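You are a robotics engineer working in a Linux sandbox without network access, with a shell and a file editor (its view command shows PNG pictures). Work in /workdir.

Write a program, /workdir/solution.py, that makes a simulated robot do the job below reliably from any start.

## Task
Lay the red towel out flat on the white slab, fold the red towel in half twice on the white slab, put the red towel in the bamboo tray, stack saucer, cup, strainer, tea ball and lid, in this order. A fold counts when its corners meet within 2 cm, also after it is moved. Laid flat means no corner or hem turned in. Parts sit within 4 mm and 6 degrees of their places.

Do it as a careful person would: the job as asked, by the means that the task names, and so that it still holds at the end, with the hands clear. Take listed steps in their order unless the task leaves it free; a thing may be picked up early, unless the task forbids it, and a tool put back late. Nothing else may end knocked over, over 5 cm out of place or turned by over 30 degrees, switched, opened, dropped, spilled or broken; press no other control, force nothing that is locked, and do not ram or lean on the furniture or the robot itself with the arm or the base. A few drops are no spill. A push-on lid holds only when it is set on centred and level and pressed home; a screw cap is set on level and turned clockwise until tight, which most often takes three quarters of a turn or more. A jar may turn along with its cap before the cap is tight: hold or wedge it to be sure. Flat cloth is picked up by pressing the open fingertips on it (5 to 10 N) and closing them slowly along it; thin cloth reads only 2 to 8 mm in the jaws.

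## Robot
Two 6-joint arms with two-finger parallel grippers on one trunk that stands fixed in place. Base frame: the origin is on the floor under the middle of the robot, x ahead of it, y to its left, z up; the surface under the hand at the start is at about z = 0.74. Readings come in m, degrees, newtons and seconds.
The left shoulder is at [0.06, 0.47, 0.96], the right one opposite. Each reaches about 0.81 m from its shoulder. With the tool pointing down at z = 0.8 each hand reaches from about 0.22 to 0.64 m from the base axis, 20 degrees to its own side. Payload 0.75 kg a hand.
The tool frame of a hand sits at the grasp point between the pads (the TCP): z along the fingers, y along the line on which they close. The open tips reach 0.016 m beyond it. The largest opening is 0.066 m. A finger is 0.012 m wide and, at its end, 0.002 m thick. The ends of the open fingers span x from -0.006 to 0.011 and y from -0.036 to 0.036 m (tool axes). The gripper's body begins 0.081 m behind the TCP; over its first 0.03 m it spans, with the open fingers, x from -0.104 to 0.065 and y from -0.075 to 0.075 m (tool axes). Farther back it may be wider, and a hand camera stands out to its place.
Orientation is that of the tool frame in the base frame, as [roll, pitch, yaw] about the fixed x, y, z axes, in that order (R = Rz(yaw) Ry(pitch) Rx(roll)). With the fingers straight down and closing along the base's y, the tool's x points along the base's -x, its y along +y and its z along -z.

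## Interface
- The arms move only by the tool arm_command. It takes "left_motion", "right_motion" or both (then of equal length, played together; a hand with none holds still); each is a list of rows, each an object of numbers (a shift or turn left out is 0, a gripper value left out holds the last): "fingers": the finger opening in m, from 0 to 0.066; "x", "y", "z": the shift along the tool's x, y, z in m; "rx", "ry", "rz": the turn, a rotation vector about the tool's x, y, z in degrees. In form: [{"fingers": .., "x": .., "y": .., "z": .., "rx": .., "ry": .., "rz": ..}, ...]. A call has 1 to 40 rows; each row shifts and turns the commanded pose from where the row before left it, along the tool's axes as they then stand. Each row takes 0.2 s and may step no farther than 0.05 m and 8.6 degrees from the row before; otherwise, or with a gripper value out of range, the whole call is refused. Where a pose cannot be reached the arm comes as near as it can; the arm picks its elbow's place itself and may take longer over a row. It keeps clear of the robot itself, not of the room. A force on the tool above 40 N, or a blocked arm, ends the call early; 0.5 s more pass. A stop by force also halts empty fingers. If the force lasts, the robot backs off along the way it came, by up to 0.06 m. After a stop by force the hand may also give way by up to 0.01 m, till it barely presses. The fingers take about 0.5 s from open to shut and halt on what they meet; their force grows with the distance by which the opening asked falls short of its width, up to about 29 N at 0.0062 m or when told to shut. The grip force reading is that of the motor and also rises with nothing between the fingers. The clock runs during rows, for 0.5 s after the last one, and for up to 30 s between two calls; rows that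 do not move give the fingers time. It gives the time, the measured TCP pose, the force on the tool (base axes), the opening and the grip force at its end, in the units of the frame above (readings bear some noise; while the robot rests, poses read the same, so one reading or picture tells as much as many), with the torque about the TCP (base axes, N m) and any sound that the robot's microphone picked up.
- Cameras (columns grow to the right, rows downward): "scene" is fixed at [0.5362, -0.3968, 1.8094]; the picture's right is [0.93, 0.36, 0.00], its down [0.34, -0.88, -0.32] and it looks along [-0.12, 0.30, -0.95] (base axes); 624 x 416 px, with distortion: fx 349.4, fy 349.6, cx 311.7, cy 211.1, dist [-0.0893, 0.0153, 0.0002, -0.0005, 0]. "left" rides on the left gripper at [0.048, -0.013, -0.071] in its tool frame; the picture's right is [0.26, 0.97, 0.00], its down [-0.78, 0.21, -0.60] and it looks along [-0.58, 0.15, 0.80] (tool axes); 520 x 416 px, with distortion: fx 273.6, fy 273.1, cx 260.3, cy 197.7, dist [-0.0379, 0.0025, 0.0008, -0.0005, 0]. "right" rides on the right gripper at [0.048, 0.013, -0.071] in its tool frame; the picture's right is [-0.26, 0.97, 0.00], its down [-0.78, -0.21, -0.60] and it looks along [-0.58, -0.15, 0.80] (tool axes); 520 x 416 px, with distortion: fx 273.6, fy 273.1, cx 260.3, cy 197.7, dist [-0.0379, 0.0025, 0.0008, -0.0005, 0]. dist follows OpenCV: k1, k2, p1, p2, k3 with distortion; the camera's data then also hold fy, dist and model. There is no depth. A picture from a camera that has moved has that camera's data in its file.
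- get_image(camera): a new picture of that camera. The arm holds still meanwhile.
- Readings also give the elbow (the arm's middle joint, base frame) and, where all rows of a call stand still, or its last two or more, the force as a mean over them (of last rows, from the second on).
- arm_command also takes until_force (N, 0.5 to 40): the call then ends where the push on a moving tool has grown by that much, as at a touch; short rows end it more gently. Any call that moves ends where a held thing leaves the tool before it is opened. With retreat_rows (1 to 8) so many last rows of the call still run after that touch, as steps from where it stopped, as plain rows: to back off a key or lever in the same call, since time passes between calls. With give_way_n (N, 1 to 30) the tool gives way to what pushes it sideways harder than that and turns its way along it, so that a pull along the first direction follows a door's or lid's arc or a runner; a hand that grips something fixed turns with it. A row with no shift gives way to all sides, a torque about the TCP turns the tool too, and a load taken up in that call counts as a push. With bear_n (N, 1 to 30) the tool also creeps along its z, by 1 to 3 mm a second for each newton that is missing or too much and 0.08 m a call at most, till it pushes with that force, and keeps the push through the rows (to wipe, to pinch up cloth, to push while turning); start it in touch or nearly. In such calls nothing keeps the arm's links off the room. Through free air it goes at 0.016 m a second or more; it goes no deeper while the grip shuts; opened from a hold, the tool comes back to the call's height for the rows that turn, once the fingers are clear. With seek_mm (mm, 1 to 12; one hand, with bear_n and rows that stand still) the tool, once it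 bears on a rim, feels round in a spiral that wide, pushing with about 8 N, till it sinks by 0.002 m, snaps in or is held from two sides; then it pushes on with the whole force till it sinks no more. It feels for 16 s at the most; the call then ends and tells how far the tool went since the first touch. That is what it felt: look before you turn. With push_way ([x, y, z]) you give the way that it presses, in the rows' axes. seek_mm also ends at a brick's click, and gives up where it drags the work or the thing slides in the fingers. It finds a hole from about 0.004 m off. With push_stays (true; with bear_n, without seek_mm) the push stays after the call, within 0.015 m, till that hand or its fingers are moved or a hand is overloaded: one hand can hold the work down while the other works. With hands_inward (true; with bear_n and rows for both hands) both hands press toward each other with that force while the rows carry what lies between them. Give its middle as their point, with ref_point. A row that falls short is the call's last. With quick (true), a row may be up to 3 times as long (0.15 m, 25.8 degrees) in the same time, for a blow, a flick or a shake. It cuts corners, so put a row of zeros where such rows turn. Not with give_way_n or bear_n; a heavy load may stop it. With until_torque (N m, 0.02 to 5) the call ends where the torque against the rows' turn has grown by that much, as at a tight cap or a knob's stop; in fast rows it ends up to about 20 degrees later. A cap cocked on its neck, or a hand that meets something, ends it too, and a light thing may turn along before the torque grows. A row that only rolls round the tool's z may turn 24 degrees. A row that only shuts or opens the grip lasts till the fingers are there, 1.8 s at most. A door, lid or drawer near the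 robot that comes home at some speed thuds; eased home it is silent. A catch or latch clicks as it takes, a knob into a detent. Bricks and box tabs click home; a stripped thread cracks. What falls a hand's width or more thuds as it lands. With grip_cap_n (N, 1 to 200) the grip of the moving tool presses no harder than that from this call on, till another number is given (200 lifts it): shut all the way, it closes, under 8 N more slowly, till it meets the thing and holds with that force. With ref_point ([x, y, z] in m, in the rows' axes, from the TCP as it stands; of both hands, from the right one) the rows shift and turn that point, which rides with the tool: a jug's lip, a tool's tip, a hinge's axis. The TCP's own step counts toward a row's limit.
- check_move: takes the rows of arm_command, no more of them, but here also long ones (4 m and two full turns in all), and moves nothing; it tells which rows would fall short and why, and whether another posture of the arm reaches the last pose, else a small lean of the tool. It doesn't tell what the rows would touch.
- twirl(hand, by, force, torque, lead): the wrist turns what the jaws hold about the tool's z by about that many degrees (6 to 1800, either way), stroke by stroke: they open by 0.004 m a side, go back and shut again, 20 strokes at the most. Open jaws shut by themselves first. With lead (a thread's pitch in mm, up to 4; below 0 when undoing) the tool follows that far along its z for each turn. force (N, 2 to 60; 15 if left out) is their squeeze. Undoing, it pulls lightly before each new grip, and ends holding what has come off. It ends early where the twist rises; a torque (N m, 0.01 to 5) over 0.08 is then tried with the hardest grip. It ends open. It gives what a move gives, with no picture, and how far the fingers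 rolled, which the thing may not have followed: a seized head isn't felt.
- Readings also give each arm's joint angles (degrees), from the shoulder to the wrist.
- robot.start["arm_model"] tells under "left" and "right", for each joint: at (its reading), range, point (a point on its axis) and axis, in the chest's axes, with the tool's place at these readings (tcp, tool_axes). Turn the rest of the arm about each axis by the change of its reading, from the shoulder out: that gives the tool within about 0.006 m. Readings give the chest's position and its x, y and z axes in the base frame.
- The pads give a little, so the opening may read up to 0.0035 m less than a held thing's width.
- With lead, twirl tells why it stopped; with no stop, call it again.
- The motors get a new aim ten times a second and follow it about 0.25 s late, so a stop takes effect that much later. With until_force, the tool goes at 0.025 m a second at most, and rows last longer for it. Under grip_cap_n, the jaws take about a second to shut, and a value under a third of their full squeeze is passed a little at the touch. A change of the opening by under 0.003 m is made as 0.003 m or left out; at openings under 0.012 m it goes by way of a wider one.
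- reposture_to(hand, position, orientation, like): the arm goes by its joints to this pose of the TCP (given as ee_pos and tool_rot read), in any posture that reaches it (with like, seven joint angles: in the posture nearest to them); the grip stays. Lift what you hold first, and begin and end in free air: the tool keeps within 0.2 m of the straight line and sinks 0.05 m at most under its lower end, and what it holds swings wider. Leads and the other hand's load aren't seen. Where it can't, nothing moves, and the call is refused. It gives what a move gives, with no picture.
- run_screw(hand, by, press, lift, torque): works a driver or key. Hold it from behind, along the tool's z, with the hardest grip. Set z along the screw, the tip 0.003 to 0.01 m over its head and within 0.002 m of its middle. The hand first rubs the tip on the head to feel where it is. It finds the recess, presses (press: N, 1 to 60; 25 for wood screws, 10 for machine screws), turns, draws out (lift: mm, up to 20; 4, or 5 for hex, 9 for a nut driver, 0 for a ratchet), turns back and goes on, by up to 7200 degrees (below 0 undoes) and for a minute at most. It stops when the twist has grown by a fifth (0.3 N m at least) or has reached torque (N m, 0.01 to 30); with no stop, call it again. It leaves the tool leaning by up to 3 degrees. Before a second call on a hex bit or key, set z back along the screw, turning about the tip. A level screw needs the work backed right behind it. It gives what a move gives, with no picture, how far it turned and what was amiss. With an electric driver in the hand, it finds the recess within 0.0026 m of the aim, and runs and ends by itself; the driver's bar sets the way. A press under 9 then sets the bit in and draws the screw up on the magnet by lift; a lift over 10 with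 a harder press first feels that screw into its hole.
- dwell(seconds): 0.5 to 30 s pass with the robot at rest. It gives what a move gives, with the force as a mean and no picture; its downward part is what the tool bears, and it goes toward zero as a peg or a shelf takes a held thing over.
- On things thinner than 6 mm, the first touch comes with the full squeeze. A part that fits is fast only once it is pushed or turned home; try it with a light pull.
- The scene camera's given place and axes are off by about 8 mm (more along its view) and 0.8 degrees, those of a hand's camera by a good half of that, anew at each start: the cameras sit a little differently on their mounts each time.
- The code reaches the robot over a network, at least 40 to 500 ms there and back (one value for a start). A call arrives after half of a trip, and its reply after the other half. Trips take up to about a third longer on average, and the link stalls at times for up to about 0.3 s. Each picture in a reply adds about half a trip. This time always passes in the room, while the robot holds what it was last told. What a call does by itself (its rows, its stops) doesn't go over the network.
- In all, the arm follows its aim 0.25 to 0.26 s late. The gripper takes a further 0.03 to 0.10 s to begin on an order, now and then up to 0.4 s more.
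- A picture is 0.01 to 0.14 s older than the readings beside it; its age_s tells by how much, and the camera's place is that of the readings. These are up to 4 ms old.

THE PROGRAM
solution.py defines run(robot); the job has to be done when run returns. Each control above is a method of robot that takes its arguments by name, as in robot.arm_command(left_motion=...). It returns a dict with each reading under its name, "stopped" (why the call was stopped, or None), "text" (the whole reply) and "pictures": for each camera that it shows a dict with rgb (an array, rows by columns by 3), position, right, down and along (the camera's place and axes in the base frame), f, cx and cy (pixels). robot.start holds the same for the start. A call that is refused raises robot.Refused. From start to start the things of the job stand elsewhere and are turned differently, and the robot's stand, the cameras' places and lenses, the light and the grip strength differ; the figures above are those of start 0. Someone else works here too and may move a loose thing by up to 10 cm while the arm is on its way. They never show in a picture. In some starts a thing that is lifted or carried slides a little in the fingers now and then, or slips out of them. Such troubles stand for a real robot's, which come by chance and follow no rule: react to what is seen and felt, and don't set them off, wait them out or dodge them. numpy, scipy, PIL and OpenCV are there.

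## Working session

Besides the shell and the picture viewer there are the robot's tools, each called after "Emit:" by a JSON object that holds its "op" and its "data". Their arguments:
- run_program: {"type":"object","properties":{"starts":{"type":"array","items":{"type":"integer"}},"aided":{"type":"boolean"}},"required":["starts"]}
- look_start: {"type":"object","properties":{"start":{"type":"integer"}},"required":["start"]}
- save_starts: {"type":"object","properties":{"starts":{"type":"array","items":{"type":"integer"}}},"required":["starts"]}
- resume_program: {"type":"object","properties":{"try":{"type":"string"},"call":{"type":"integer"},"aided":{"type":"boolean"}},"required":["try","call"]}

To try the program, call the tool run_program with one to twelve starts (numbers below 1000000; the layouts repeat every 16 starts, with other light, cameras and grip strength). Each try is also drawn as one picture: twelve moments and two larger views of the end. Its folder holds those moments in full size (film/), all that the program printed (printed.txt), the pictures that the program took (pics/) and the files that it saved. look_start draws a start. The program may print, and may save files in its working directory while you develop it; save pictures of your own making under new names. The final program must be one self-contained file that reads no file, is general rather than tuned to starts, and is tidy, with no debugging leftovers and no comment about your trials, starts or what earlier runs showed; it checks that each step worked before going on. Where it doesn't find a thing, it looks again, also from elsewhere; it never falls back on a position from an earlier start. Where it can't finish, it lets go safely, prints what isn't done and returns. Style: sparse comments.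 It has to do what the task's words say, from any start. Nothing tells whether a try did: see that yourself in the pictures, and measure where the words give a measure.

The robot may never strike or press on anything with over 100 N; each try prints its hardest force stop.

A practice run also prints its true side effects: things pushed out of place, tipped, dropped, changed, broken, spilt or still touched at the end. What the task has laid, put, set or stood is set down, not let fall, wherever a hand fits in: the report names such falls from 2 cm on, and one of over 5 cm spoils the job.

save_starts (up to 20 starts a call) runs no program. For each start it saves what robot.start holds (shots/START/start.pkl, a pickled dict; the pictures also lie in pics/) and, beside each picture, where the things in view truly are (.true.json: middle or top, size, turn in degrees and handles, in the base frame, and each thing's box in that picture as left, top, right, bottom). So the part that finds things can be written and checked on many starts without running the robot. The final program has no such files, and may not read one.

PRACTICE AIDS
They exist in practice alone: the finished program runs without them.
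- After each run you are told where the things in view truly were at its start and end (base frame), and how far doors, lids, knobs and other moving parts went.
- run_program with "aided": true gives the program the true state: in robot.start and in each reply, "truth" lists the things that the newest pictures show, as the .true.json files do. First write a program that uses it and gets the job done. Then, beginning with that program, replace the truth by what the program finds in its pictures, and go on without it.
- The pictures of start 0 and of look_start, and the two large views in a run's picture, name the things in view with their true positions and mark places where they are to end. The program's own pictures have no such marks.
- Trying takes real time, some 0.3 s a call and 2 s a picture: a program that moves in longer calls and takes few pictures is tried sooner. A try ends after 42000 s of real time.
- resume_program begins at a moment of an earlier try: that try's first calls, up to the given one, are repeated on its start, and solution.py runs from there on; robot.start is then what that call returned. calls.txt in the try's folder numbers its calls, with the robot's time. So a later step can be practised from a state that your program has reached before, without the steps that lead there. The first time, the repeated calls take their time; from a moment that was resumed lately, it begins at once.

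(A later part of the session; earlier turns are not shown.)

View /workdir/v/m.png

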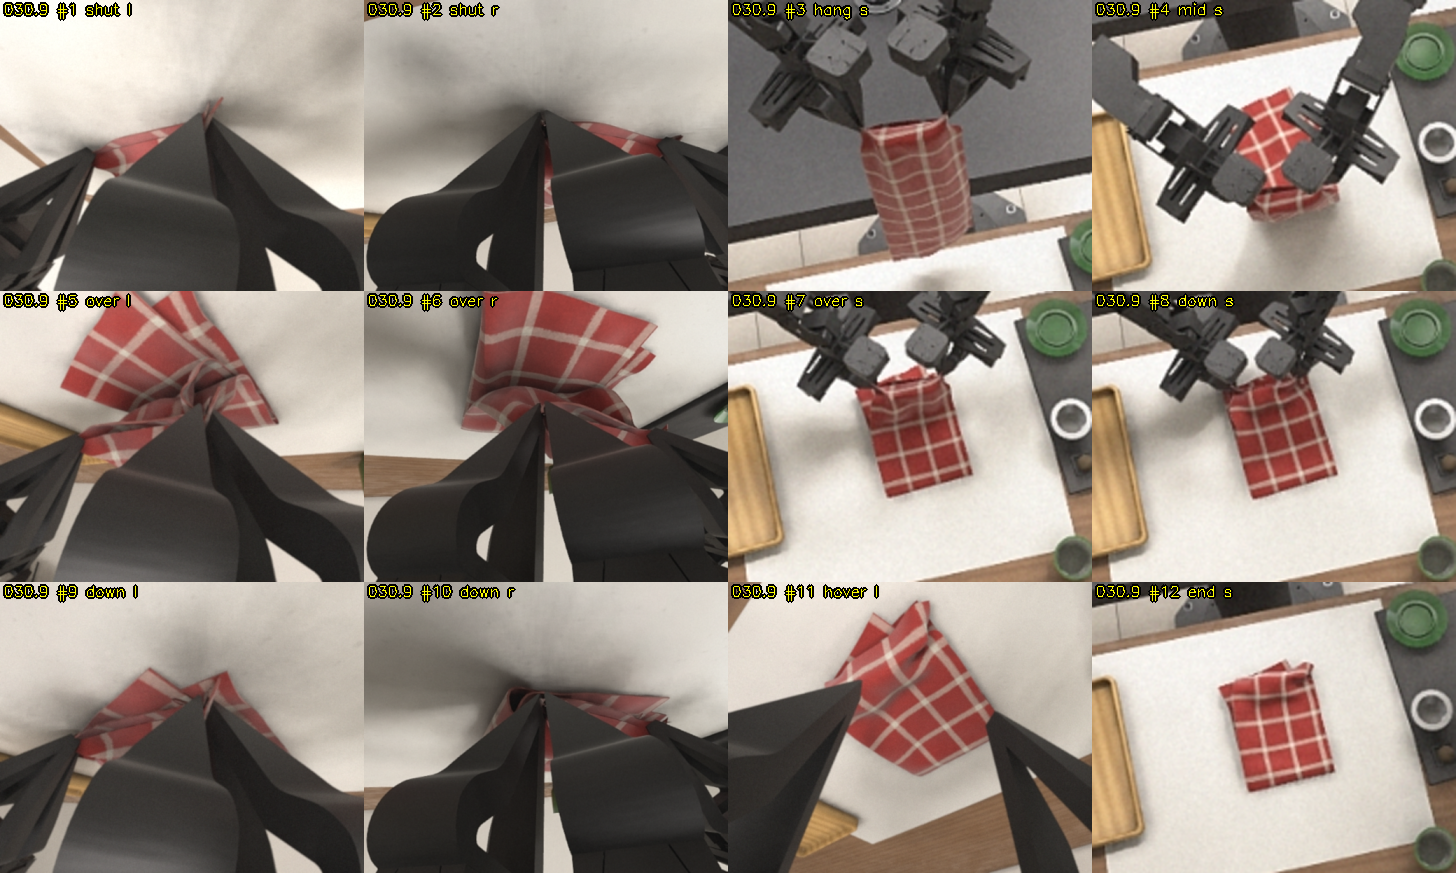

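```bash
cd /workdir; ls; wc -l src/*; cat mk.sh
```

```text
__pycache__
an1.py
an2.py
an3.py
an4.py
an5.py
an6.py
an7.py
g.py
hv.py
lay.py
mk.sh
mont.py
off.py
pics
pin.py
runs
sh.py
shots
solution.py
src
start0
t1.py
t2.py
v
variant.txt
z.py
  271 src/base.py
  118 src/calib.py
  111 src/cam.py
   89 src/cloth.py
   80 src/dev.py
   28 src/e1.py
   28 src/e10.py
   29 src/e11.py
   33 src/e12.py
   53 src/e2.py
   17 src/e3.py
   18 src/e4.py
   44 src/e5.py
   53 src/e6.py
   22 src/e7.py
   35 src/e8.py
    8 src/e9.py
  192 src/towel.py
   73 src/x.py
 1302 total
#!/bin/bash
cd /workdir; f=""; for n in "$@"; do f="$f src/$n.py"; done; cat $f > solution.py; python3 -m py_compile solution.py && date
```

```bash
cd /workdir; cat src/base.py src/cam.py
```

```text
import numpy as np
import cv2
from scipy import ndimage, optimize
from scipy.spatial.transform import Rotation as Rot

TIP = np.array([0.003, 0.0, 0.016])     # middle of the fingertips, tool axes
UPPER, FORE, WRIST = np.array([0.0595, 0.0, 0.3]), 0.3, 0.2
LOW = np.radians([-170, -100, 24, -170, 12, -172])
HIGH = np.radians([170, 68, 174, 170, 123, 172])
BAND = np.radians([0.12, 0.7, 0.4, 0.25, 0.22, 0.15])      # how far friction holds a joint behind its order
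STIFF = np.array([45.0, 160, 140, 12, 35, 12])              # N m a radian
BODY_BALLS = [(x, y, -0.089, 0.017) for x in (-0.014, 0.014) for y in (-0.06, -0.03, 0, 0.03, 0.06)] + \
             [(-0.085, 0, -0.115, 0.031), (-0.045, 0, -0.125, 0.02), (0, 0, -0.125, 0.032), (0, 0, -0.16, 0.032)]
FINGER_BALLS = [(0.003, 0.001, 0.011, 0.006), (0.002, 0.005, -0.004, 0.011), (0.001, 0.008, -0.027, 0.018), (0, 0.008, -0.055, 0.027)]
OPEN = 0.066
SLAB = (0.4, 0.5)
UP = np.array([0.0, 0.0, 1.0])


class Trouble(Exception):
    pass


# ---------------------------------------------------------------- geometry

def unit(v):
    v = np.asarray(v, float)
    return v / max(np.linalg.norm(v), 1e-9)


def dist(a, b):
    return float(np.linalg.norm(np.asarray(a)[:2] - np.asarray(b)[:2]))


def heading(v):
    return np.degrees(np.arctan2(v[1], v[0]))


def direction(deg):
    return np.array([np.cos(np.radians(deg)), np.sin(np.radians(deg)), 0.0])


def wrap(angle, period=360.0):
    return (angle + period / 2) % period - period / 2


def at(p, z):
    return np.array([p[0], p[1], z], float)


def about_y(a):
    c, s = np.cos(a), np.sin(a)
    return np.array([[c, 0, s], [0, 1, 0], [-s, 0, c]])


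def about_z(a):
    c, s = np.cos(a), np.sin(a)
    return np.array([[c, -s, 0], [s, c, 0], [0, 0, 1]])


def turned(vector):
    return cv2.Rodrigues(np.array(vector, float))[0]


def turn_between(Ra, Rb):
    return Rot.from_matrix(Ra.T @ Rb).as_rotvec()


def tool(yaw, tilt=0.0, spin=0.0):
    """Fingers down, leaning by tilt toward the heading yaw and closing across it, then spun about their own axis."""
    return about_z(np.radians(yaw)) @ about_y(np.radians(180 - tilt)) @ about_z(np.radians(spin))


# ---------------------------------------------------------------- arms

class Hand:
    """Poses are those of the fingertips' middle; joint vectors are in radians, without the offsets the motors don't see."""

    def __init__(self, name, start):
        self.name, self.side = name, 1.0 if name == 'left' else -1.0
        self.shoulder = np.array(start['chest position'], float) + start['arm_model'][name]['point'][1]
        self.offset, self.shift = np.zeros(6), np.zeros(3)
        self.mount = None
        self.read(start)
        self.order = self.aim = self.slack = self.q

    def links(self, q):
        upper = about_z(q[0]) @ about_y(q[1])
        fore = upper @ about_y(q[2])
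        R = fore @ about_z(q[3]) @ about_y(q[4]) @ about_z(q[5])
        elbow = self.shoulder + self.shift + upper @ UPPER
        wrist = elbow + FORE * fore[:, 2]
        return elbow, wrist, wrist + WRIST * R[:, 2], R

    def forward(self, q):
        _, _, tcp, R = self.links(q)
        return tcp + R @ TIP, R

    def inverse(self, tip, R, near, straightest=0.0):
        w = tip - R @ TIP - WRIST * R[:, 2] - self.shoulder - self.shift
        upper, crook = np.linalg.norm(UPPER), np.arctan2(UPPER[0], UPPER[2])
        bend = max(np.arccos(np.clip((w @ w - upper ** 2 - FORE ** 2) / (2 * upper * FORE), -1, 1)), straightest - crook)
        rise = np.arctan2(np.hypot(w[0], w[1]), w[2]) - np.arctan2(FORE * np.sin(bend), upper + FORE * np.cos(bend))
        arm = [np.arctan2(w[1], w[0]), rise - crook, bend + crook]
        M = (about_z(arm[0]) @ about_y(arm[1] + arm[2])).T @ R
        a, b, c = np.arctan2(M[1, 2], M[0, 2]), np.arccos(np.clip(M[2, 2], -1, 1)), np.arctan2(M[2, 1], -M[2, 0])
        return near + wrap(np.array(arm + [a, b, c]) - near, 2 * np.pi)

    def read(self, reply):
        n, s = self.name, -self.side
        j = reply[n + '_joint angles']
        R = Rot.from_euler('xyz', reply[n + '_tool_rot'], degrees=True).as_matrix()
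        rough = np.radians([s * j[0], j[1], j[3], s * j[4], j[5], s * j[6]])
        fine = self.inverse(reply[n + '_ee_pos'] + self.shift + R @ TIP, R, rough)
        self.q = fine if np.abs(fine - rough).max() < 0.01 else rough
        self.gap, self.force = reply[n + '_finger_gap'], np.array(reply[n + '_ft_force'], float)

    def order_for(self, aim):
        """The order that brings the joints to aim: friction holds each a dead band behind its order, at slack."""
        change = aim - self.slack
        moves = np.abs(change) > 0.15 * BAND
        self.slack = np.where(moves, self.slack + change, self.slack)
        self.order = np.where(moves, self.slack + np.sign(change) * BAND, self.order)
        self.aim = aim
        return self.order

    def row(self, a, b):
        (_, _, p, R), (_, _, p2, R2) = self.links(a), self.links(b)
        return [*map(float, R.T @ (p2 - p)), *map(float, np.degrees(turn_between(R, R2)))]

    def pushing(self, force):
        """The aim at which the soft joints push with this force where the fingertips are held up."""
        tip = self.forward(self.aim)[0]
        return self.aim + np.array([(self.forward(self.aim + 1e-4 * e)[0] - tip) @ force for e in np.eye(6)]) / 1e-4 / STIFF

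    @property
    def pose(self):
        return self.forward(self.q + self.offset)

    @property
    def tip(self):
        return self.pose[0]

    @property
    def goal(self):
        return self.forward(self.aim + self.offset)

    def bearing(self, p):
        return heading(np.asarray(p)[:2] - self.shoulder[:2])

    def reaches(self, tip, R, spare=0.0):
        q = self.inverse(np.asarray(tip, float), R, np.array([0, 0, 1, 0, 1.0, 0]))
        return bool(np.all(q > LOW + np.radians(spare)) and np.all(q < HIGH - np.radians(spare)))

    def tilt_for(self, tip, yaw, wish=0.0):
        """The tilt nearest to wish with which tip is reached with ease, or None."""
        tilts = sorted(np.arange(-45.0, 80.0), key=lambda t: abs(t - wish))
        return next((t for t in tilts if self.reaches(tip, tool(yaw, t), 4)), None)

    def lean(self, tip, yaw=None, wish=0.0):
        yaw = self.bearing(tip) if yaw is None else yaw
        tilt = self.tilt_for(tip, yaw, wish)
        if tilt is None:
            raise Trouble(f'the {self.name} hand does not reach {np.round(tip, 2)}')
        return tool(yaw, tilt)

    def ease(self, tip, R):
        """R, leant toward or away from the shoulder by as little as the reach needs."""
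        axis = np.cross(direction(self.bearing(tip)), UP)
        for tilt in sorted(np.radians(np.arange(-40.0, 80.0, 2)), key=abs):
            if self.reaches(tip, turned(tilt * axis) @ R, 3):
                return turned(tilt * axis) @ R
        raise Trouble(f'the {self.name} hand does not reach {np.round(tip, 2)}')

    def balls(self, tip, R, gap=OPEN):
        """Centres and radii of balls that fill the hand and the forearm."""
        fingers = [(x, s * (gap / 2 + y), z, r) for s in (-1, 1) for x, y, z, r in FINGER_BALLS]
        own = np.array(BODY_BALLS + fingers + [(0.05, -0.013 * self.side, -0.073, 0.017)])
        elbow, wrist, tcp, _ = self.links(self.inverse(np.asarray(tip, float), R, np.array([0, 0, 1, 0, 1.0, 0])))
        return np.r_[tcp + own[:, :3] @ R.T, np.linspace(wrist, elbow, 7)], np.r_[own[:, 3], [0.035] * 7]


def space(a, b):
    """Least distance between two sets of balls."""
    return float((np.linalg.norm(a[0][:, None] - b[0], axis=2) - a[1][:, None] - b[1]).min())


class Rig:
    def __init__(self, robot):
        self.robot = robot
        self.left, self.right = Hand('left', robot.start), Hand('right', robot.start)
        self.hands = (self.left, self.right)
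        self.last = robot.start
        self.table = 0.74
        self.scene = None
        self.white = {}

    def send(self, tracks, free=True, **options):
        """tracks: hand -> [(joints, opening)], one a row. True if all rows were played."""
        rows = {h: [] for h in tracks}
        for steps in zip(*tracks.values()):
            before = {h: h.order for h in tracks}
            moves = {h: h.order_for(aim) - before[h] for h, (aim, _) in zip(tracks, steps)}
            sizes = [np.linalg.norm(np.reshape(h.row(before[h], h.order), (2, 3)), axis=1) for h in tracks]
            n = int(np.max(sizes / np.array([0.045, 7.8]))) + 1
            for h, (_, opening) in zip(tracks, steps):
                for k in range(n):
                    row = dict(zip(('x', 'y', 'z', 'rx', 'ry', 'rz'), h.row(before[h] + moves[h] * k / n, before[h] + moves[h] * (k + 1) / n)))
                    rows[h].append(row if opening is None else dict(row, fingers=float(np.clip(opening, 0, OPEN))))
        played = True
        for k in range(0, len(rows[h]), 40):
            if played:
                self.last = self.robot.arm_command(**{h.name + '_motion': r[k:k + 40] for h, r in rows.items()}, **options)
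                played = not (self.last['stopped'] or 'short by' in self.last['text'])
        for h in self.hands:
            h.read(self.last)
        for h in tracks:
            if not played:
                h.order = h.aim = h.slack = h.q
            elif free:
                h.order, h.slack = h.order + h.q - h.slack, h.q
        return played

    def go(self, goals, step=0.03, turn=6.0, rest=0, **options):
        """goals: hand -> (tip, rotation, opening) or a list of such; None keeps a value. The hands move together."""
        goals = {h: g if isinstance(g, list) else [g] for h, g in goals.items()}
        tracks = {h: [] for h in goals}
        now = {h: h.goal for h in goals}
        for k in range(len(next(iter(goals.values())))):
            legs, n = {}, 1
            for h, g in goals.items():
                tip, R, opening = (tuple(g[k]) + (None, None))[:3]
                tip, R = now[h][0] if tip is None else np.asarray(tip, float), now[h][1] if R is None else R
                legs[h] = (*now[h], tip, turn_between(now[h][1], R), opening)
                n = max(n, np.linalg.norm(tip - now[h][0]) / step, np.degrees(np.linalg.norm(legs[h][3])) / turn)
                now[h] = (tip, R)
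            n = int(np.ceil(n - 1e-6))
            for h, (a, Ra, b, w, opening) in legs.items():
                for i in range(1, n + 1):
                    near = (tracks[h][-1][0] if tracks[h] else h.aim) + h.offset
                    q = np.clip(h.inverse(a + (b - a) * i / n, Ra @ turned(w * i / n), near, LOW[2]), LOW, HIGH)
                    tracks[h].append((q - h.offset, opening))
        return self.send({h: t + [t[-1]] * rest for h, t in tracks.items()}, **options)

    def settle(self, hands, within=0.0015, tries=3):
        """Repeats the last aim, till the fingertips are there."""
        for _ in range(tries):
            off = [h for h in hands if np.linalg.norm(h.tip - h.goal[0]) > within]
            if off:
                self.send({h: [(h.aim, None)] * 2 for h in off})

    def picture(self, camera):
        self.seen = self.robot.get_image(camera=camera)
        return self.seen['pictures'][camera]

    def look(self, hand=None):
        return self.place(View(self.picture(hand.name if hand else 'scene'), hand))

    def place(self, view):
        hand = view.hand
        if self.scene is None:
            return view
        view.white = self.white[hand]
        view.clear = np.ones(view.rgb.shape[:2], np.uint8)
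        if hand:
            _, _, tcp, R = hand.links(hand.q + hand.offset)
            view.p, view.R = tcp + R @ hand.mount[0], R @ hand.mount[1]
            view.clear[hand.fingers] = 0
        else:
            view.p, view.R = self.scene
        return view


# ---------------------------------------------------------------- cameras

class View:
    """A picture with the place and axes that its camera really had."""

    def __init__(self, picture, hand=None):
        self.rgb, self.hand = picture['rgb'], hand
        self.K = np.array([[picture['f'], 0, picture['cx']], [0, picture.get('fy', picture['f']), picture['cy']], [0, 0, 1.0]])
        self.lens = np.array(picture.get('dist', np.zeros(5)), float)
        u, _, v = np.linalg.svd(np.array([picture['right'], picture['down'], picture['along']], float).T)
        self.p, self.R = np.array(picture['position'], float), u @ v
        self.f = self.K[0, 0]

    def pixels(self, points):
        c = (np.asarray(points, float) - self.p) @ self.R
        depth = np.where(c[..., 2] > 1e-3, c[..., 2], np.nan)
        x, y = c[..., 0] / depth, c[..., 1] / depth
        k1, k2, p1, p2, k3 = self.lens
        r = x * x + y * y
        r = np.where(r < 2.5, r, np.nan)
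        s = 1 + r * (k1 + r * (k2 + r * k3))
        u, v = x * s + 2 * p1 * x * y + p2 * (r + 2 * x * x), y * s + p1 * (r + 2 * y * y) + 2 * p2 * x * y
        return np.nan_to_num(np.stack([u * self.K[0, 0] + self.K[0, 2], v * self.K[1, 1] + self.K[1, 2]], -1), nan=-1e4)

    def sights(self, pixels):
        """Lines of sight in the camera's own axes."""
        pixels = np.asarray(pixels, float).reshape(-1, 1, 2)
        if not len(pixels):
            return np.zeros((0, 3))
        stop = (cv2.TERM_CRITERIA_COUNT, 20, 0)
        flat = cv2.undistortPointsIter(pixels, self.K, self.lens, None, None, stop).reshape(-1, 2)
        return np.c_[flat, np.ones(len(flat))]

    def on_plane(self, pixels, z):
        rays = self.sights(pixels) @ self.R.T
        return self.p + rays * ((z - self.p[2]) / np.minimum(rays[:, 2], -1e-3))[:, None]

    def within(self, pixels, margin=2):
        h, w = self.rgb.shape[:2]
        return np.all((pixels >= margin) & (pixels <= np.array([w, h]) - 1 - margin), -1)


def sample(image, pixels):
    pixels = np.asarray(pixels, float)
    if image.ndim == 3:
        return np.stack([sample(image[..., k], pixels) for k in range(image.shape[2])], -1)
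    return ndimage.map_coordinates(image, [pixels[..., 1], pixels[..., 0]], order=1, mode='nearest')


def edge_points(image, least):
    """Sub-pixel edge points of a smooth one-channel image, with normals toward the brighter side."""
    gx, gy = cv2.Sobel(image, cv2.CV_32F, 1, 0) / 8, cv2.Sobel(image, cv2.CV_32F, 0, 1) / 8
    size = np.hypot(gx, gy)
    ys, xs = np.nonzero(size[4:-4, 4:-4] > least)
    ys, xs = ys + 4, xs + 4
    points, mid = np.c_[xs, ys].astype(float), size[ys, xs]
    normals = np.c_[gx[ys, xs], gy[ys, xs]] / mid[:, None]
    back, front = sample(size, points - normals), sample(size, points + normals)
    crest = (mid >= back) & (mid > front)
    shift = 0.5 * (back - front) / np.minimum(back - 2 * mid + front, -1e-6)
    return (points + shift[:, None] * normals)[crest], normals[crest]


def slab_edges(view):
    """Points where white borders on wood, and the normals toward the white."""
    rgb = cv2.GaussianBlur(view.rgb.astype(np.float32), (0, 0), 1.0) + 1
    points, normals = edge_points(np.ascontiguousarray(rgb[..., 2]), 7)
    white, wood = sample(rgb, points + 3.5 * normals), sample(rgb, points - 3.5 * normals)
    r, g, b = (wood / white).T
    keep = (white[:, 2] > 100) & (white[:, 0] < 1.3 * white[:, 2]) & (wood[:, 0] > 55)
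    keep &= (r > 1.3 * b) & (r < 2.6 * b) & (r > 1.15 * g) & (r < 1.7 * g) & (g > 1.1 * b)
    return points[keep], normals[keep]


def rectangle(centre, yaw, size, z):
    """Corners, counter-clockwise from the near right one."""
    signs = np.array([[-1, -1], [1, -1], [1, 1], [-1, 1]]) * np.asarray(size) / 2
    return at(centre, z) + np.c_[signs, np.zeros(4)] @ about_z(yaw).T


def find_slab(view, z):
    """Rough centre and yaw of the slab: its edge points vote for them."""
    points, normals = slab_edges(view)
    spots = view.on_plane(points, z)[:, :2]
    along = view.on_plane(points + normals[:, ::-1] * [1, -1], z)[:, :2] - spots
    inward = view.on_plane(points + normals, z)[:, :2] - spots
    across = along[:, ::-1] * [1, -1] / np.linalg.norm(along, axis=1)[:, None]
    across *= np.sign(np.sum(across * inward, 1))[:, None]
    grid = np.stack(np.meshgrid(np.arange(0.2, 0.8, 0.008), np.arange(-0.4, 0.4, 0.008)), -1).reshape(-1, 2)
    best = (0, None, 0)
    for yaw in np.radians(np.arange(-20, 21, 2)):
        axes, votes = about_z(yaw)[:2, :2], np.zeros(len(grid))
        local, facing, centres = spots @ axes, across @ axes, grid @ axes
        for k in (0, 1):
            for sign in (-1, 1):
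                own = local[facing[:, k] * -sign > 0.95][::2]
                near = np.abs(own[:, k] - centres[:, k, None] - sign * SLAB[k] / 2) < 0.008
                near &= np.abs(own[:, 1 - k] - centres[:, 1 - k, None]) < SLAB[1 - k] / 2
                votes += np.sqrt(near.sum(1))
        if votes.max() > best[0]:
            best = (votes.max(), grid[votes.argmax()], yaw)
    return best[1:] if best[0] > 10 else None


def off_line(p, R, sights, a, b):
    """Angle by which each sight misses the line from a to b, and the line's normal in the picture."""
    normal = R.T @ np.cross(b - p, a - p)
    normal /= np.hypot(normal[0], normal[1])
    return sights @ normal, normal[:2]
```

```bash
cd /workdir; cat src/calib.py src/cloth.py src/dev.py
```

```text
def robust_fit(misses, z, scale, rounds=2):
    """Gauss-Newton on misses(z) with outliers played down; z is in units of its prior spread."""
    for _ in range(rounds):
        r = misses(z)
        J = np.array([(misses(z + 1e-3 * e) - r) / 1e-3 for e in np.eye(len(z))]).T
        w = 1 / (scale ** 2 + r ** 2)
        z = z - np.linalg.solve(J.T @ (J * w[:, None]) + np.eye(len(z)), J.T @ (w * r) + z)
    return z


def some(indices, most):
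    return indices[np.linspace(0, len(indices) - 1, min(len(indices), most)).astype(int)]


def finger_lines():
    """Outline of the open fingers' ends in tool axes, as the hand camera sees it."""
    lines = [((14.0, 14.7, -14.0), (7.9, 1.9, 16.0)), ((8.35, 0, 15.8), (-2.2, 0, 15.9)), ((-2.2, 0, 15.9), (-11.9, 2.7, -14.0))]
    return [[(np.array(p) / 1000 + [0, OPEN / 2, 0]) * [1, side, 1] for p in line[::side]] for side in (-1, 1) for line in lines]


def calibrate(rig, scene, shots):
    """Fits joint offsets, camera mounts and the slab's place to the slab's edges and the fingers' outline."""
    found = find_slab(scene, rig.table)
    if found is None:
        raise Trouble('the white slab was not found')
    arm = np.r_[0.015, 0.008, 0.008, 0.035, 0.02, 0.05, [0.007] * 3, [0.006] * 3, 0.3, [0.003] * 3]
    prior = np.r_[0.03, 0.03, 0.03, 0.01, 0.0005, 0.0005, [0.01] * 3, [0.015] * 3, 0.3, arm, arm]
    own = {rig.left: slice(13, 29), rig.right: slice(29, 45)}
    mounts, outlines = {}, {}
    for h in rig.hands:
        view, q = next((v, q) for v, q in shots if v.hand is h)
        _, _, tcp, R = h.links(q)
        mounts[h] = (R.T @ (view.p - tcp), R.T @ view.R)
        backdrop = np.max([v.rgb.max(2) for v, _ in shots if v.hand is h], 0).astype(np.float32)
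        points, normals = edge_points(cv2.GaussianBlur(backdrop, (0, 0), 1.0), 15)
        outlines[h] = (view, view.sights(points), -normals)
    sources = [(v, q, (v, v.sights(e[0]), e[1])) for v, q in [(scene, None)] + shots for e in [slab_edges(v)]]

    def mount(x, h):
        return mounts[h][0] + x[own[h]][6:9], turned(x[own[h]][9:12]) @ mounts[h][1]

    def corners(x):
        return rectangle(found[0] + x[:2], found[1] + x[2], SLAB + x[4:6], rig.table + x[3])

    def cases(x):
        """Camera place and axes, the edge shift of its optics, the lines it sees and its edge points."""
        c = corners(x)
        sides = list(zip(c, np.roll(c, -1, 0)))
        for view, q, edges in sources:
            if q is None:
                yield view.p + x[6:9], turned(x[9:12]) @ view.R, x[12], sides, edges
            else:
                y, (p, R) = x[own[view.hand]], mount(x, view.hand)
                _, _, tcp, Rt = view.hand.links(q + y[:6])
                yield tcp + y[13:] + Rt @ p, Rt @ R, y[12], sides, edges
        for h in rig.hands:
            yield *mount(x, h), 0.0, FINGER, outlines[h]

    z = np.zeros(len(prior))
    for gate, scale in ((45, 10), (25, 5), (12, 2), (5, 1), (2.5, 0.6), (1.5, 0.5)):
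        picks = []
        for k, (p, R, _, lines, (view, sights, normals)) in enumerate(cases(z * prior)):
            picks.append([])
            for j, (a, b) in enumerate(lines):
                miss, normal = off_line(p, R, sights, a, b)
                rays = sights @ R.T
                across = np.cross(rays, np.cross(b - a, a - p))
                along = (across @ (p - a)) / (across @ (b - a) + 1e-12)
                fits = np.nonzero((np.abs(miss) * view.f < gate) & (normals @ normal > 0.95) & (along > 0.04) & (along < 0.96))[0]
                if len(fits) >= 8 and (k < len(sources) or gate < 20):
                    picks[-1].append((j, sights[some(fits, 20 if k < len(sources) else 8)]))

        def misses(z):
            return np.concatenate([off_line(p, R, sights, *lines[j])[0] * edges[0].f - shift
                                   for (p, R, shift, lines, edges), pick in zip(cases(z * prior), picks) for j, sights in pick])

        z = robust_fit(misses, z, scale)
    x, left = z * prior, misses(z)
    for h in rig.hands:
        seen = sum(len(pick) for (v, _, _), pick in zip(sources, picks) if v.hand is h)
        if seen < 10 or np.median(np.abs(left)) > 0.5:
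            raise Trouble('the cameras could not be matched to the slab')
    for h in rig.hands:
        h.offset, h.shift, h.mount = x[own[h]][:6], x[own[h]][13:], mount(x, h)
    for h in (None, *rig.hands):
        views = [v for v, _, _ in sources if v.hand is h]
        whites = [sample(v.rgb.astype(np.float32), points + 5 * normals) for v in views for points, normals in [slab_edges(v)]]
        rig.white[h] = np.median(np.concatenate(whites), 0)
    for h in rig.hands:
        dark = np.max([v.rgb.max(2) for v, _ in shots if v.hand is h], 0) < 0.5 * rig.white[h].max()
        parts = ndimage.label(dark)[0]
        h.fingers = ndimage.binary_dilation(ndimage.binary_fill_holes(np.isin(parts, parts[-1]) & dark), iterations=4)
    rig.scene = (scene.p + x[6:9], turned(x[9:12]) @ scene.R)
    scene.p, scene.R = rig.scene
    rig.slab, rig.slab_yaw = corners(x).mean(0), found[1] + x[2]
    rig.table = rig.slab[2]
    rig.report = (x, left, [len(p) for p in picks])


FINGER = finger_lines()
SURVEY = [(0.26, 0.22, 1.08, -20, 0), (0.52, 0.24, 1.02, -125, 0), (0.33, 0.17, 0.93, -45, 0),
          (0.36, 0.30, 1.03, -50, -18), (0.42, 0.15, 1.0, -80, 25), (0.27, 0.20, 1.0, 15, 0)]


def park(rig, hands=None):
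    rig.go({h: ([0.27, 0.5 * h.side, 1.03], tool(0), OPEN) for h in hands or rig.hands})


def survey(rig):
    park(rig)
    scene, shots = rig.look(), []
    for x, y, z, yaw, tilt in SURVEY:
        rig.go({h: ([x, y * h.side, z], tool(yaw * h.side, tilt)) for h in rig.hands}, rest=1)
        shots += [(rig.look(h), h.q) for h in rig.hands]
    calibrate(rig, scene, shots)
    return scene, shots


# ---------------------------------------------------------------- seeing the towel

class Top:
    """What a view shows of a level square, as seen from above: rows run along x, columns along y."""

    def __init__(self, view, centre, half, step):
        self.view, self.step, self.origin = view, step, np.asarray(centre, float) - [half, half, 0]
        n = int(2 * half / step)
        pixels = view.pixels(self.places(np.stack(np.meshgrid(np.arange(n), np.arange(n)), -1))).astype(np.float32)
        self.rgb = cv2.remap(view.rgb, pixels, None, cv2.INTER_LINEAR).astype(np.float32) / view.white
        self.seen = cv2.remap(view.clear, pixels, None, cv2.INTER_NEAREST) > 0
        self.open = self.shaped(self.seen, cv2.MORPH_ERODE, 0.008)
        r, g, b = np.moveaxis(self.rgb, -1, 0)
        self.red = (r - g - 1.35 * np.maximum(g - b, 0)) / (r + 0.08)
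        pink = self.shaped((self.red > 0.075) & (r - g > 0.03) & self.seen, cv2.MORPH_OPEN, 0.002)
        red = self.shaped(pink & (self.red > 0.3), cv2.MORPH_OPEN, 0.004)
        self.cloth = ndimage.binary_fill_holes(ndimage.binary_propagation(red, mask=self.shaped(pink, cv2.MORPH_CLOSE, 0.012)))

    def shaped(self, mask, how, width):
        n = int(width / self.step) | 1
        disc = cv2.getStructuringElement(cv2.MORPH_ELLIPSE, (n, n))
        return cv2.morphologyEx(mask.astype(np.uint8), how, disc, borderType=cv2.BORDER_CONSTANT, borderValue=0) > 0

    def places(self, pixels):
        pixels = np.asarray(pixels, float)
        return self.origin + self.step * np.stack([pixels[..., 1], pixels[..., 0], 0 * pixels[..., 0]], -1)

    def pixels(self, places):
        return (np.asarray(places, float) - self.origin)[..., 1::-1] / self.step

    def value(self, image, places):
        return sample(image.astype(np.float32), self.pixels(places))

    def outlines(self):
        """Of each piece of cloth, counter-clockwise, a point a millimetre."""
        for line in cv2.findContours(self.cloth.astype(np.uint8), cv2.RETR_EXTERNAL, cv2.CHAIN_APPROX_NONE)[0]:
            if cv2.contourArea(line) * self.step ** 2 > 5e-4:
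                line = self.places(ndimage.gaussian_filter1d(line[:, 0].astype(float), 0.8, axis=0, mode='wrap'))
                line = np.r_[line, line[:1]]
                way = np.r_[0, np.cumsum(np.linalg.norm(np.diff(line, axis=0), axis=1))]
                yield np.array([np.interp(np.arange(0, way[-1], 0.001), way, k) for k in line.T]).T

    def grain(self, places):
        """Heading of the stripes there, up to a quarter turn, and how clear it is."""
        smooth = cv2.GaussianBlur(self.red, (0, 0), 0.0008 / self.step)
        slope = self.value(cv2.Sobel(smooth, -1, 0, 1), places) + 1j * self.value(cv2.Sobel(smooth, -1, 1, 0), places)
        total = np.sum(slope ** 4 / (np.abs(slope) ** 2 + 1e-9))
        return np.degrees(np.angle(total)) / 4, abs(total) / (np.sum(np.abs(slope) ** 2) + 1e-9)


def straight(points):
    """Middle and direction of the line through the points, and how far they stray from it."""
    middle = points.mean(0)
    way = np.linalg.svd(points - middle)[2][0]
    way *= np.sign(way @ (points[-1] - points[0]))
    return middle, way, float(np.sqrt(np.mean(np.cross(points - middle, way)[:, 2] ** 2)))


class Corner:
    """Where two straight edges of the outline meet. flaw is under 1 for a corner of the towel; ear is how much of its tip is missing."""

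    def __init__(self, top, line, k):
        legs = [line[(k + s * np.arange(16, 46)) % len(line)] for s in (1, -1)]
        legs = [leg[top.value(top.open, leg) > 0.99] for leg in legs]
        self.flaw, self.point = np.inf, line[k]
        if min(map(len, legs)) < 12:
            return
        (p, a, bent_a), (q, b, bent_b) = map(straight, legs)
        self.point = p + a * np.cross(q - p, b)[2] / (np.cross(a, b)[2] + 1e-9)
        self.edges, self.inward = (a, b), unit(a + b)
        self.ear = float(np.linalg.norm(line - self.point, axis=1).min())
        steps = np.arange(0.008, 0.05, 0.001)
        inside = self.point + steps[:, None, None] * a + steps[:, None] * b
        grain, clear = top.grain(inside[top.value(top.cloth & top.open, inside) > 0.99])
        self.flaws = np.array([abs(np.degrees(np.arccos(np.clip(a @ b, -1, 1))) - 90) / 20, max(bent_a, bent_b) / 0.002, self.ear / 0.022,
                               abs(wrap(grain - heading(self.inward) - 45, 90)) / 14, (1 - clear) / 0.7])
        self.flaw = float(self.flaws.max() + 0.1 * self.flaws.sum()) / 1.3


def find_corners(top):
    found = []
    for line in top.outlines():
        ahead, behind = np.roll(line, -28, 0) - line, np.roll(line, 28, 0) - line
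        angle = np.degrees(np.arctan2(np.cross(ahead, behind)[:, 2], np.sum(ahead * behind, 1))) % 360
        peaks = (angle < 135) & (angle == ndimage.minimum_filter1d(angle, 35, mode='wrap')) & (top.value(top.open, line) > 0.99)
        found += [Corner(top, line, k) for k in np.nonzero(peaks)[0]]
    return sorted((c for c in found if c.flaw < 3), key=lambda c: c.flaw)

import pickle
np.set_printoptions(precision=4, suppress=True, linewidth=200)
LOG, MOVES = [], []
def truth(rig, name='red towel', reply=None):
    for t in (reply or rig.last).get('truth') or []:
        if t['name'] == name: return t
_look = Rig.look
def look(self, hand=None, tag=''):
    v = _look(self, hand); LOG[-1].update(p=v.p, R=v.R, tag=tag, table=self.table); return v
Rig.look = look
_picture = Rig.picture
def picture(self, cam, tag=''):
    pic = _picture(self, cam)
    LOG.append(dict(tag=tag, cam=cam, pic=pic, truth=self.seen.get('truth'), q={h.name: h.q.copy() for h in self.hands}, gap={h.name: h.gap for h in self.hands}, off={h.name: h.offset.copy() for h in self.hands}, clock=self.last['clock'], call=len(MOVES)))
    return pic
Rig.picture = picture
_send = Rig.send
def send(self, tracks, **o):
    ok = _send(self, tracks, **o)
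    MOVES.append({h.name: dict(aim=h.aim.copy(), goal=h.goal[0], order=h.order.copy(), q=h.q.copy(), F=h.force.copy(), gap=h.gap, moved=h in tracks, tip=h.tip) for h in self.hands} | dict(ok=ok, stopped=self.last['stopped'], clock=self.last['clock'], text=self.last['text'], n=len(next(iter(tracks.values()))), o=o))
    if not ok and not o.get('until_force'): print('!! call not played', self.last['clock'], self.last['stopped'], [l for l in self.last['text'].split('\n') if 'short' in l])
    return ok
Rig.send = send
def state(rig, tag, h=None):
    s = '%-8s t=%.0f ' % (tag, rig.last['clock'])
    for k in ([h] if h else rig.hands):
        s += '%s %s gap %.4f F %s | ' % (k.name[0], k.tip, k.gap, k.force)
    print(s)
def towel(rig, tag, show=True):
    rig.look(None, tag)
    t = truth(rig, reply=rig.seen)
    if t and show: print('  towel', tag, t['own_corners'], t['lies_open'], t['top_z'], {k: v for k, v in t.items() if k not in ('name', 'centre', 'corners', 'own_corners', 'lies_open', 'top_z', 'box')} or '')
    return t
def save(**extra):
    pickle.dump(dict(pics=LOG, moves=MOVES, **extra), open('log.pkl', 'wb'))

def mine(rig, p):
    s = np.array(truth(rig, 'white slab', rig.start0)['top'])
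    return (np.array(p) - s) @ about_z(rig.slab_yaw).T + rig.slab
def corners_now(rig, tag, show=True):
    t = towel(rig, tag, False); c = mine(rig, t['own_corners'])
    if show: print('  towel', tag, (c * 1000).round().astype(int).tolist(), t['lies_open'], t['top_z'])
    return c
def keep(rig):
    return dict(table=rig.table, slab=rig.slab, slab_yaw=rig.slab_yaw, scene=rig.scene, hands={h.name: (h.offset, h.shift, h.mount, h.fingers) for h in rig.hands},
                white={h.name if h else 'scene': w for h, w in rig.white.items()})
def resume(rig, run):
    S = pickle.load(open(f'/workdir/runs/{run}/log.pkl', 'rb'))
    rig.start0 = S.get('start0', S['start']); S = S['state']
    rig.table, rig.slab, rig.slab_yaw, rig.scene = S['table'], S['slab'], S['slab_yaw'], S['scene']
    rig.white = {None: S['white']['scene']}
    for h in rig.hands:
        h.offset, h.shift, h.mount, h.fingers = S['hands'][h.name]; rig.white[h] = S['white'][h.name]

def run(robot):
    rig = Rig(robot); rig.start0 = robot.start
    try: job(rig)
    except Trouble as e: print('TROUBLE', e)
    finally: save(start=robot.start, start0=rig.start0, state=keep(rig))

def variant():
    lines = open('/workdir/variant.txt').read().strip().split('\n')
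    open('/workdir/variant.txt', 'w').write('\n'.join(lines[1:]) + '\n')
    print('VARIANT', lines[0]); return eval(lines[0])
def spreadof(rig, tag):
    t = towel(rig, tag, False); c = mine(rig, t['own_corners'])
    d = max(dist(a, b) for a in c for b in c)
    print('  %s spread %.0f' % (tag, d * 1000), ((c - at(c.mean(0), rig.table)) * 1000).round().astype(int).tolist(), 'at', c.mean(0)[:2].round(3), t['lies_open'], t['top_z'])
    return c, mine(rig, t['corners'])
def press_open(rig, hands, to=0.064, force=3):
    down = {h: h.aim for h in hands}
    rig.send({h: [(h.pushing(-force * UP), o) for o in np.linspace(0, to, int(to / 0.008) + 1)] for h in hands}, free=False)
    for h in hands: h.aim = down[h]
    rig.go({h: (h.goal[0] + 0.05 * UP,) for h in hands}, step=0.015)
def audit(rig, path, gap=0.01):
    L, R = rig.hands
    print('  audit', [('' if all(h.reaches(*p[h][:2], 1) for h in p) else 'X', round(space(*(h.balls(*p[h][:2], gap) for h in rig.hands)) * 1000),
          round(min((b[0][:, 2] - b[1])[:14].min() - rig.table for b in (h.balls(*p[h][:2], gap) for h in rig.hands)) * 1000)) for p in path])
    return together(*path)
```

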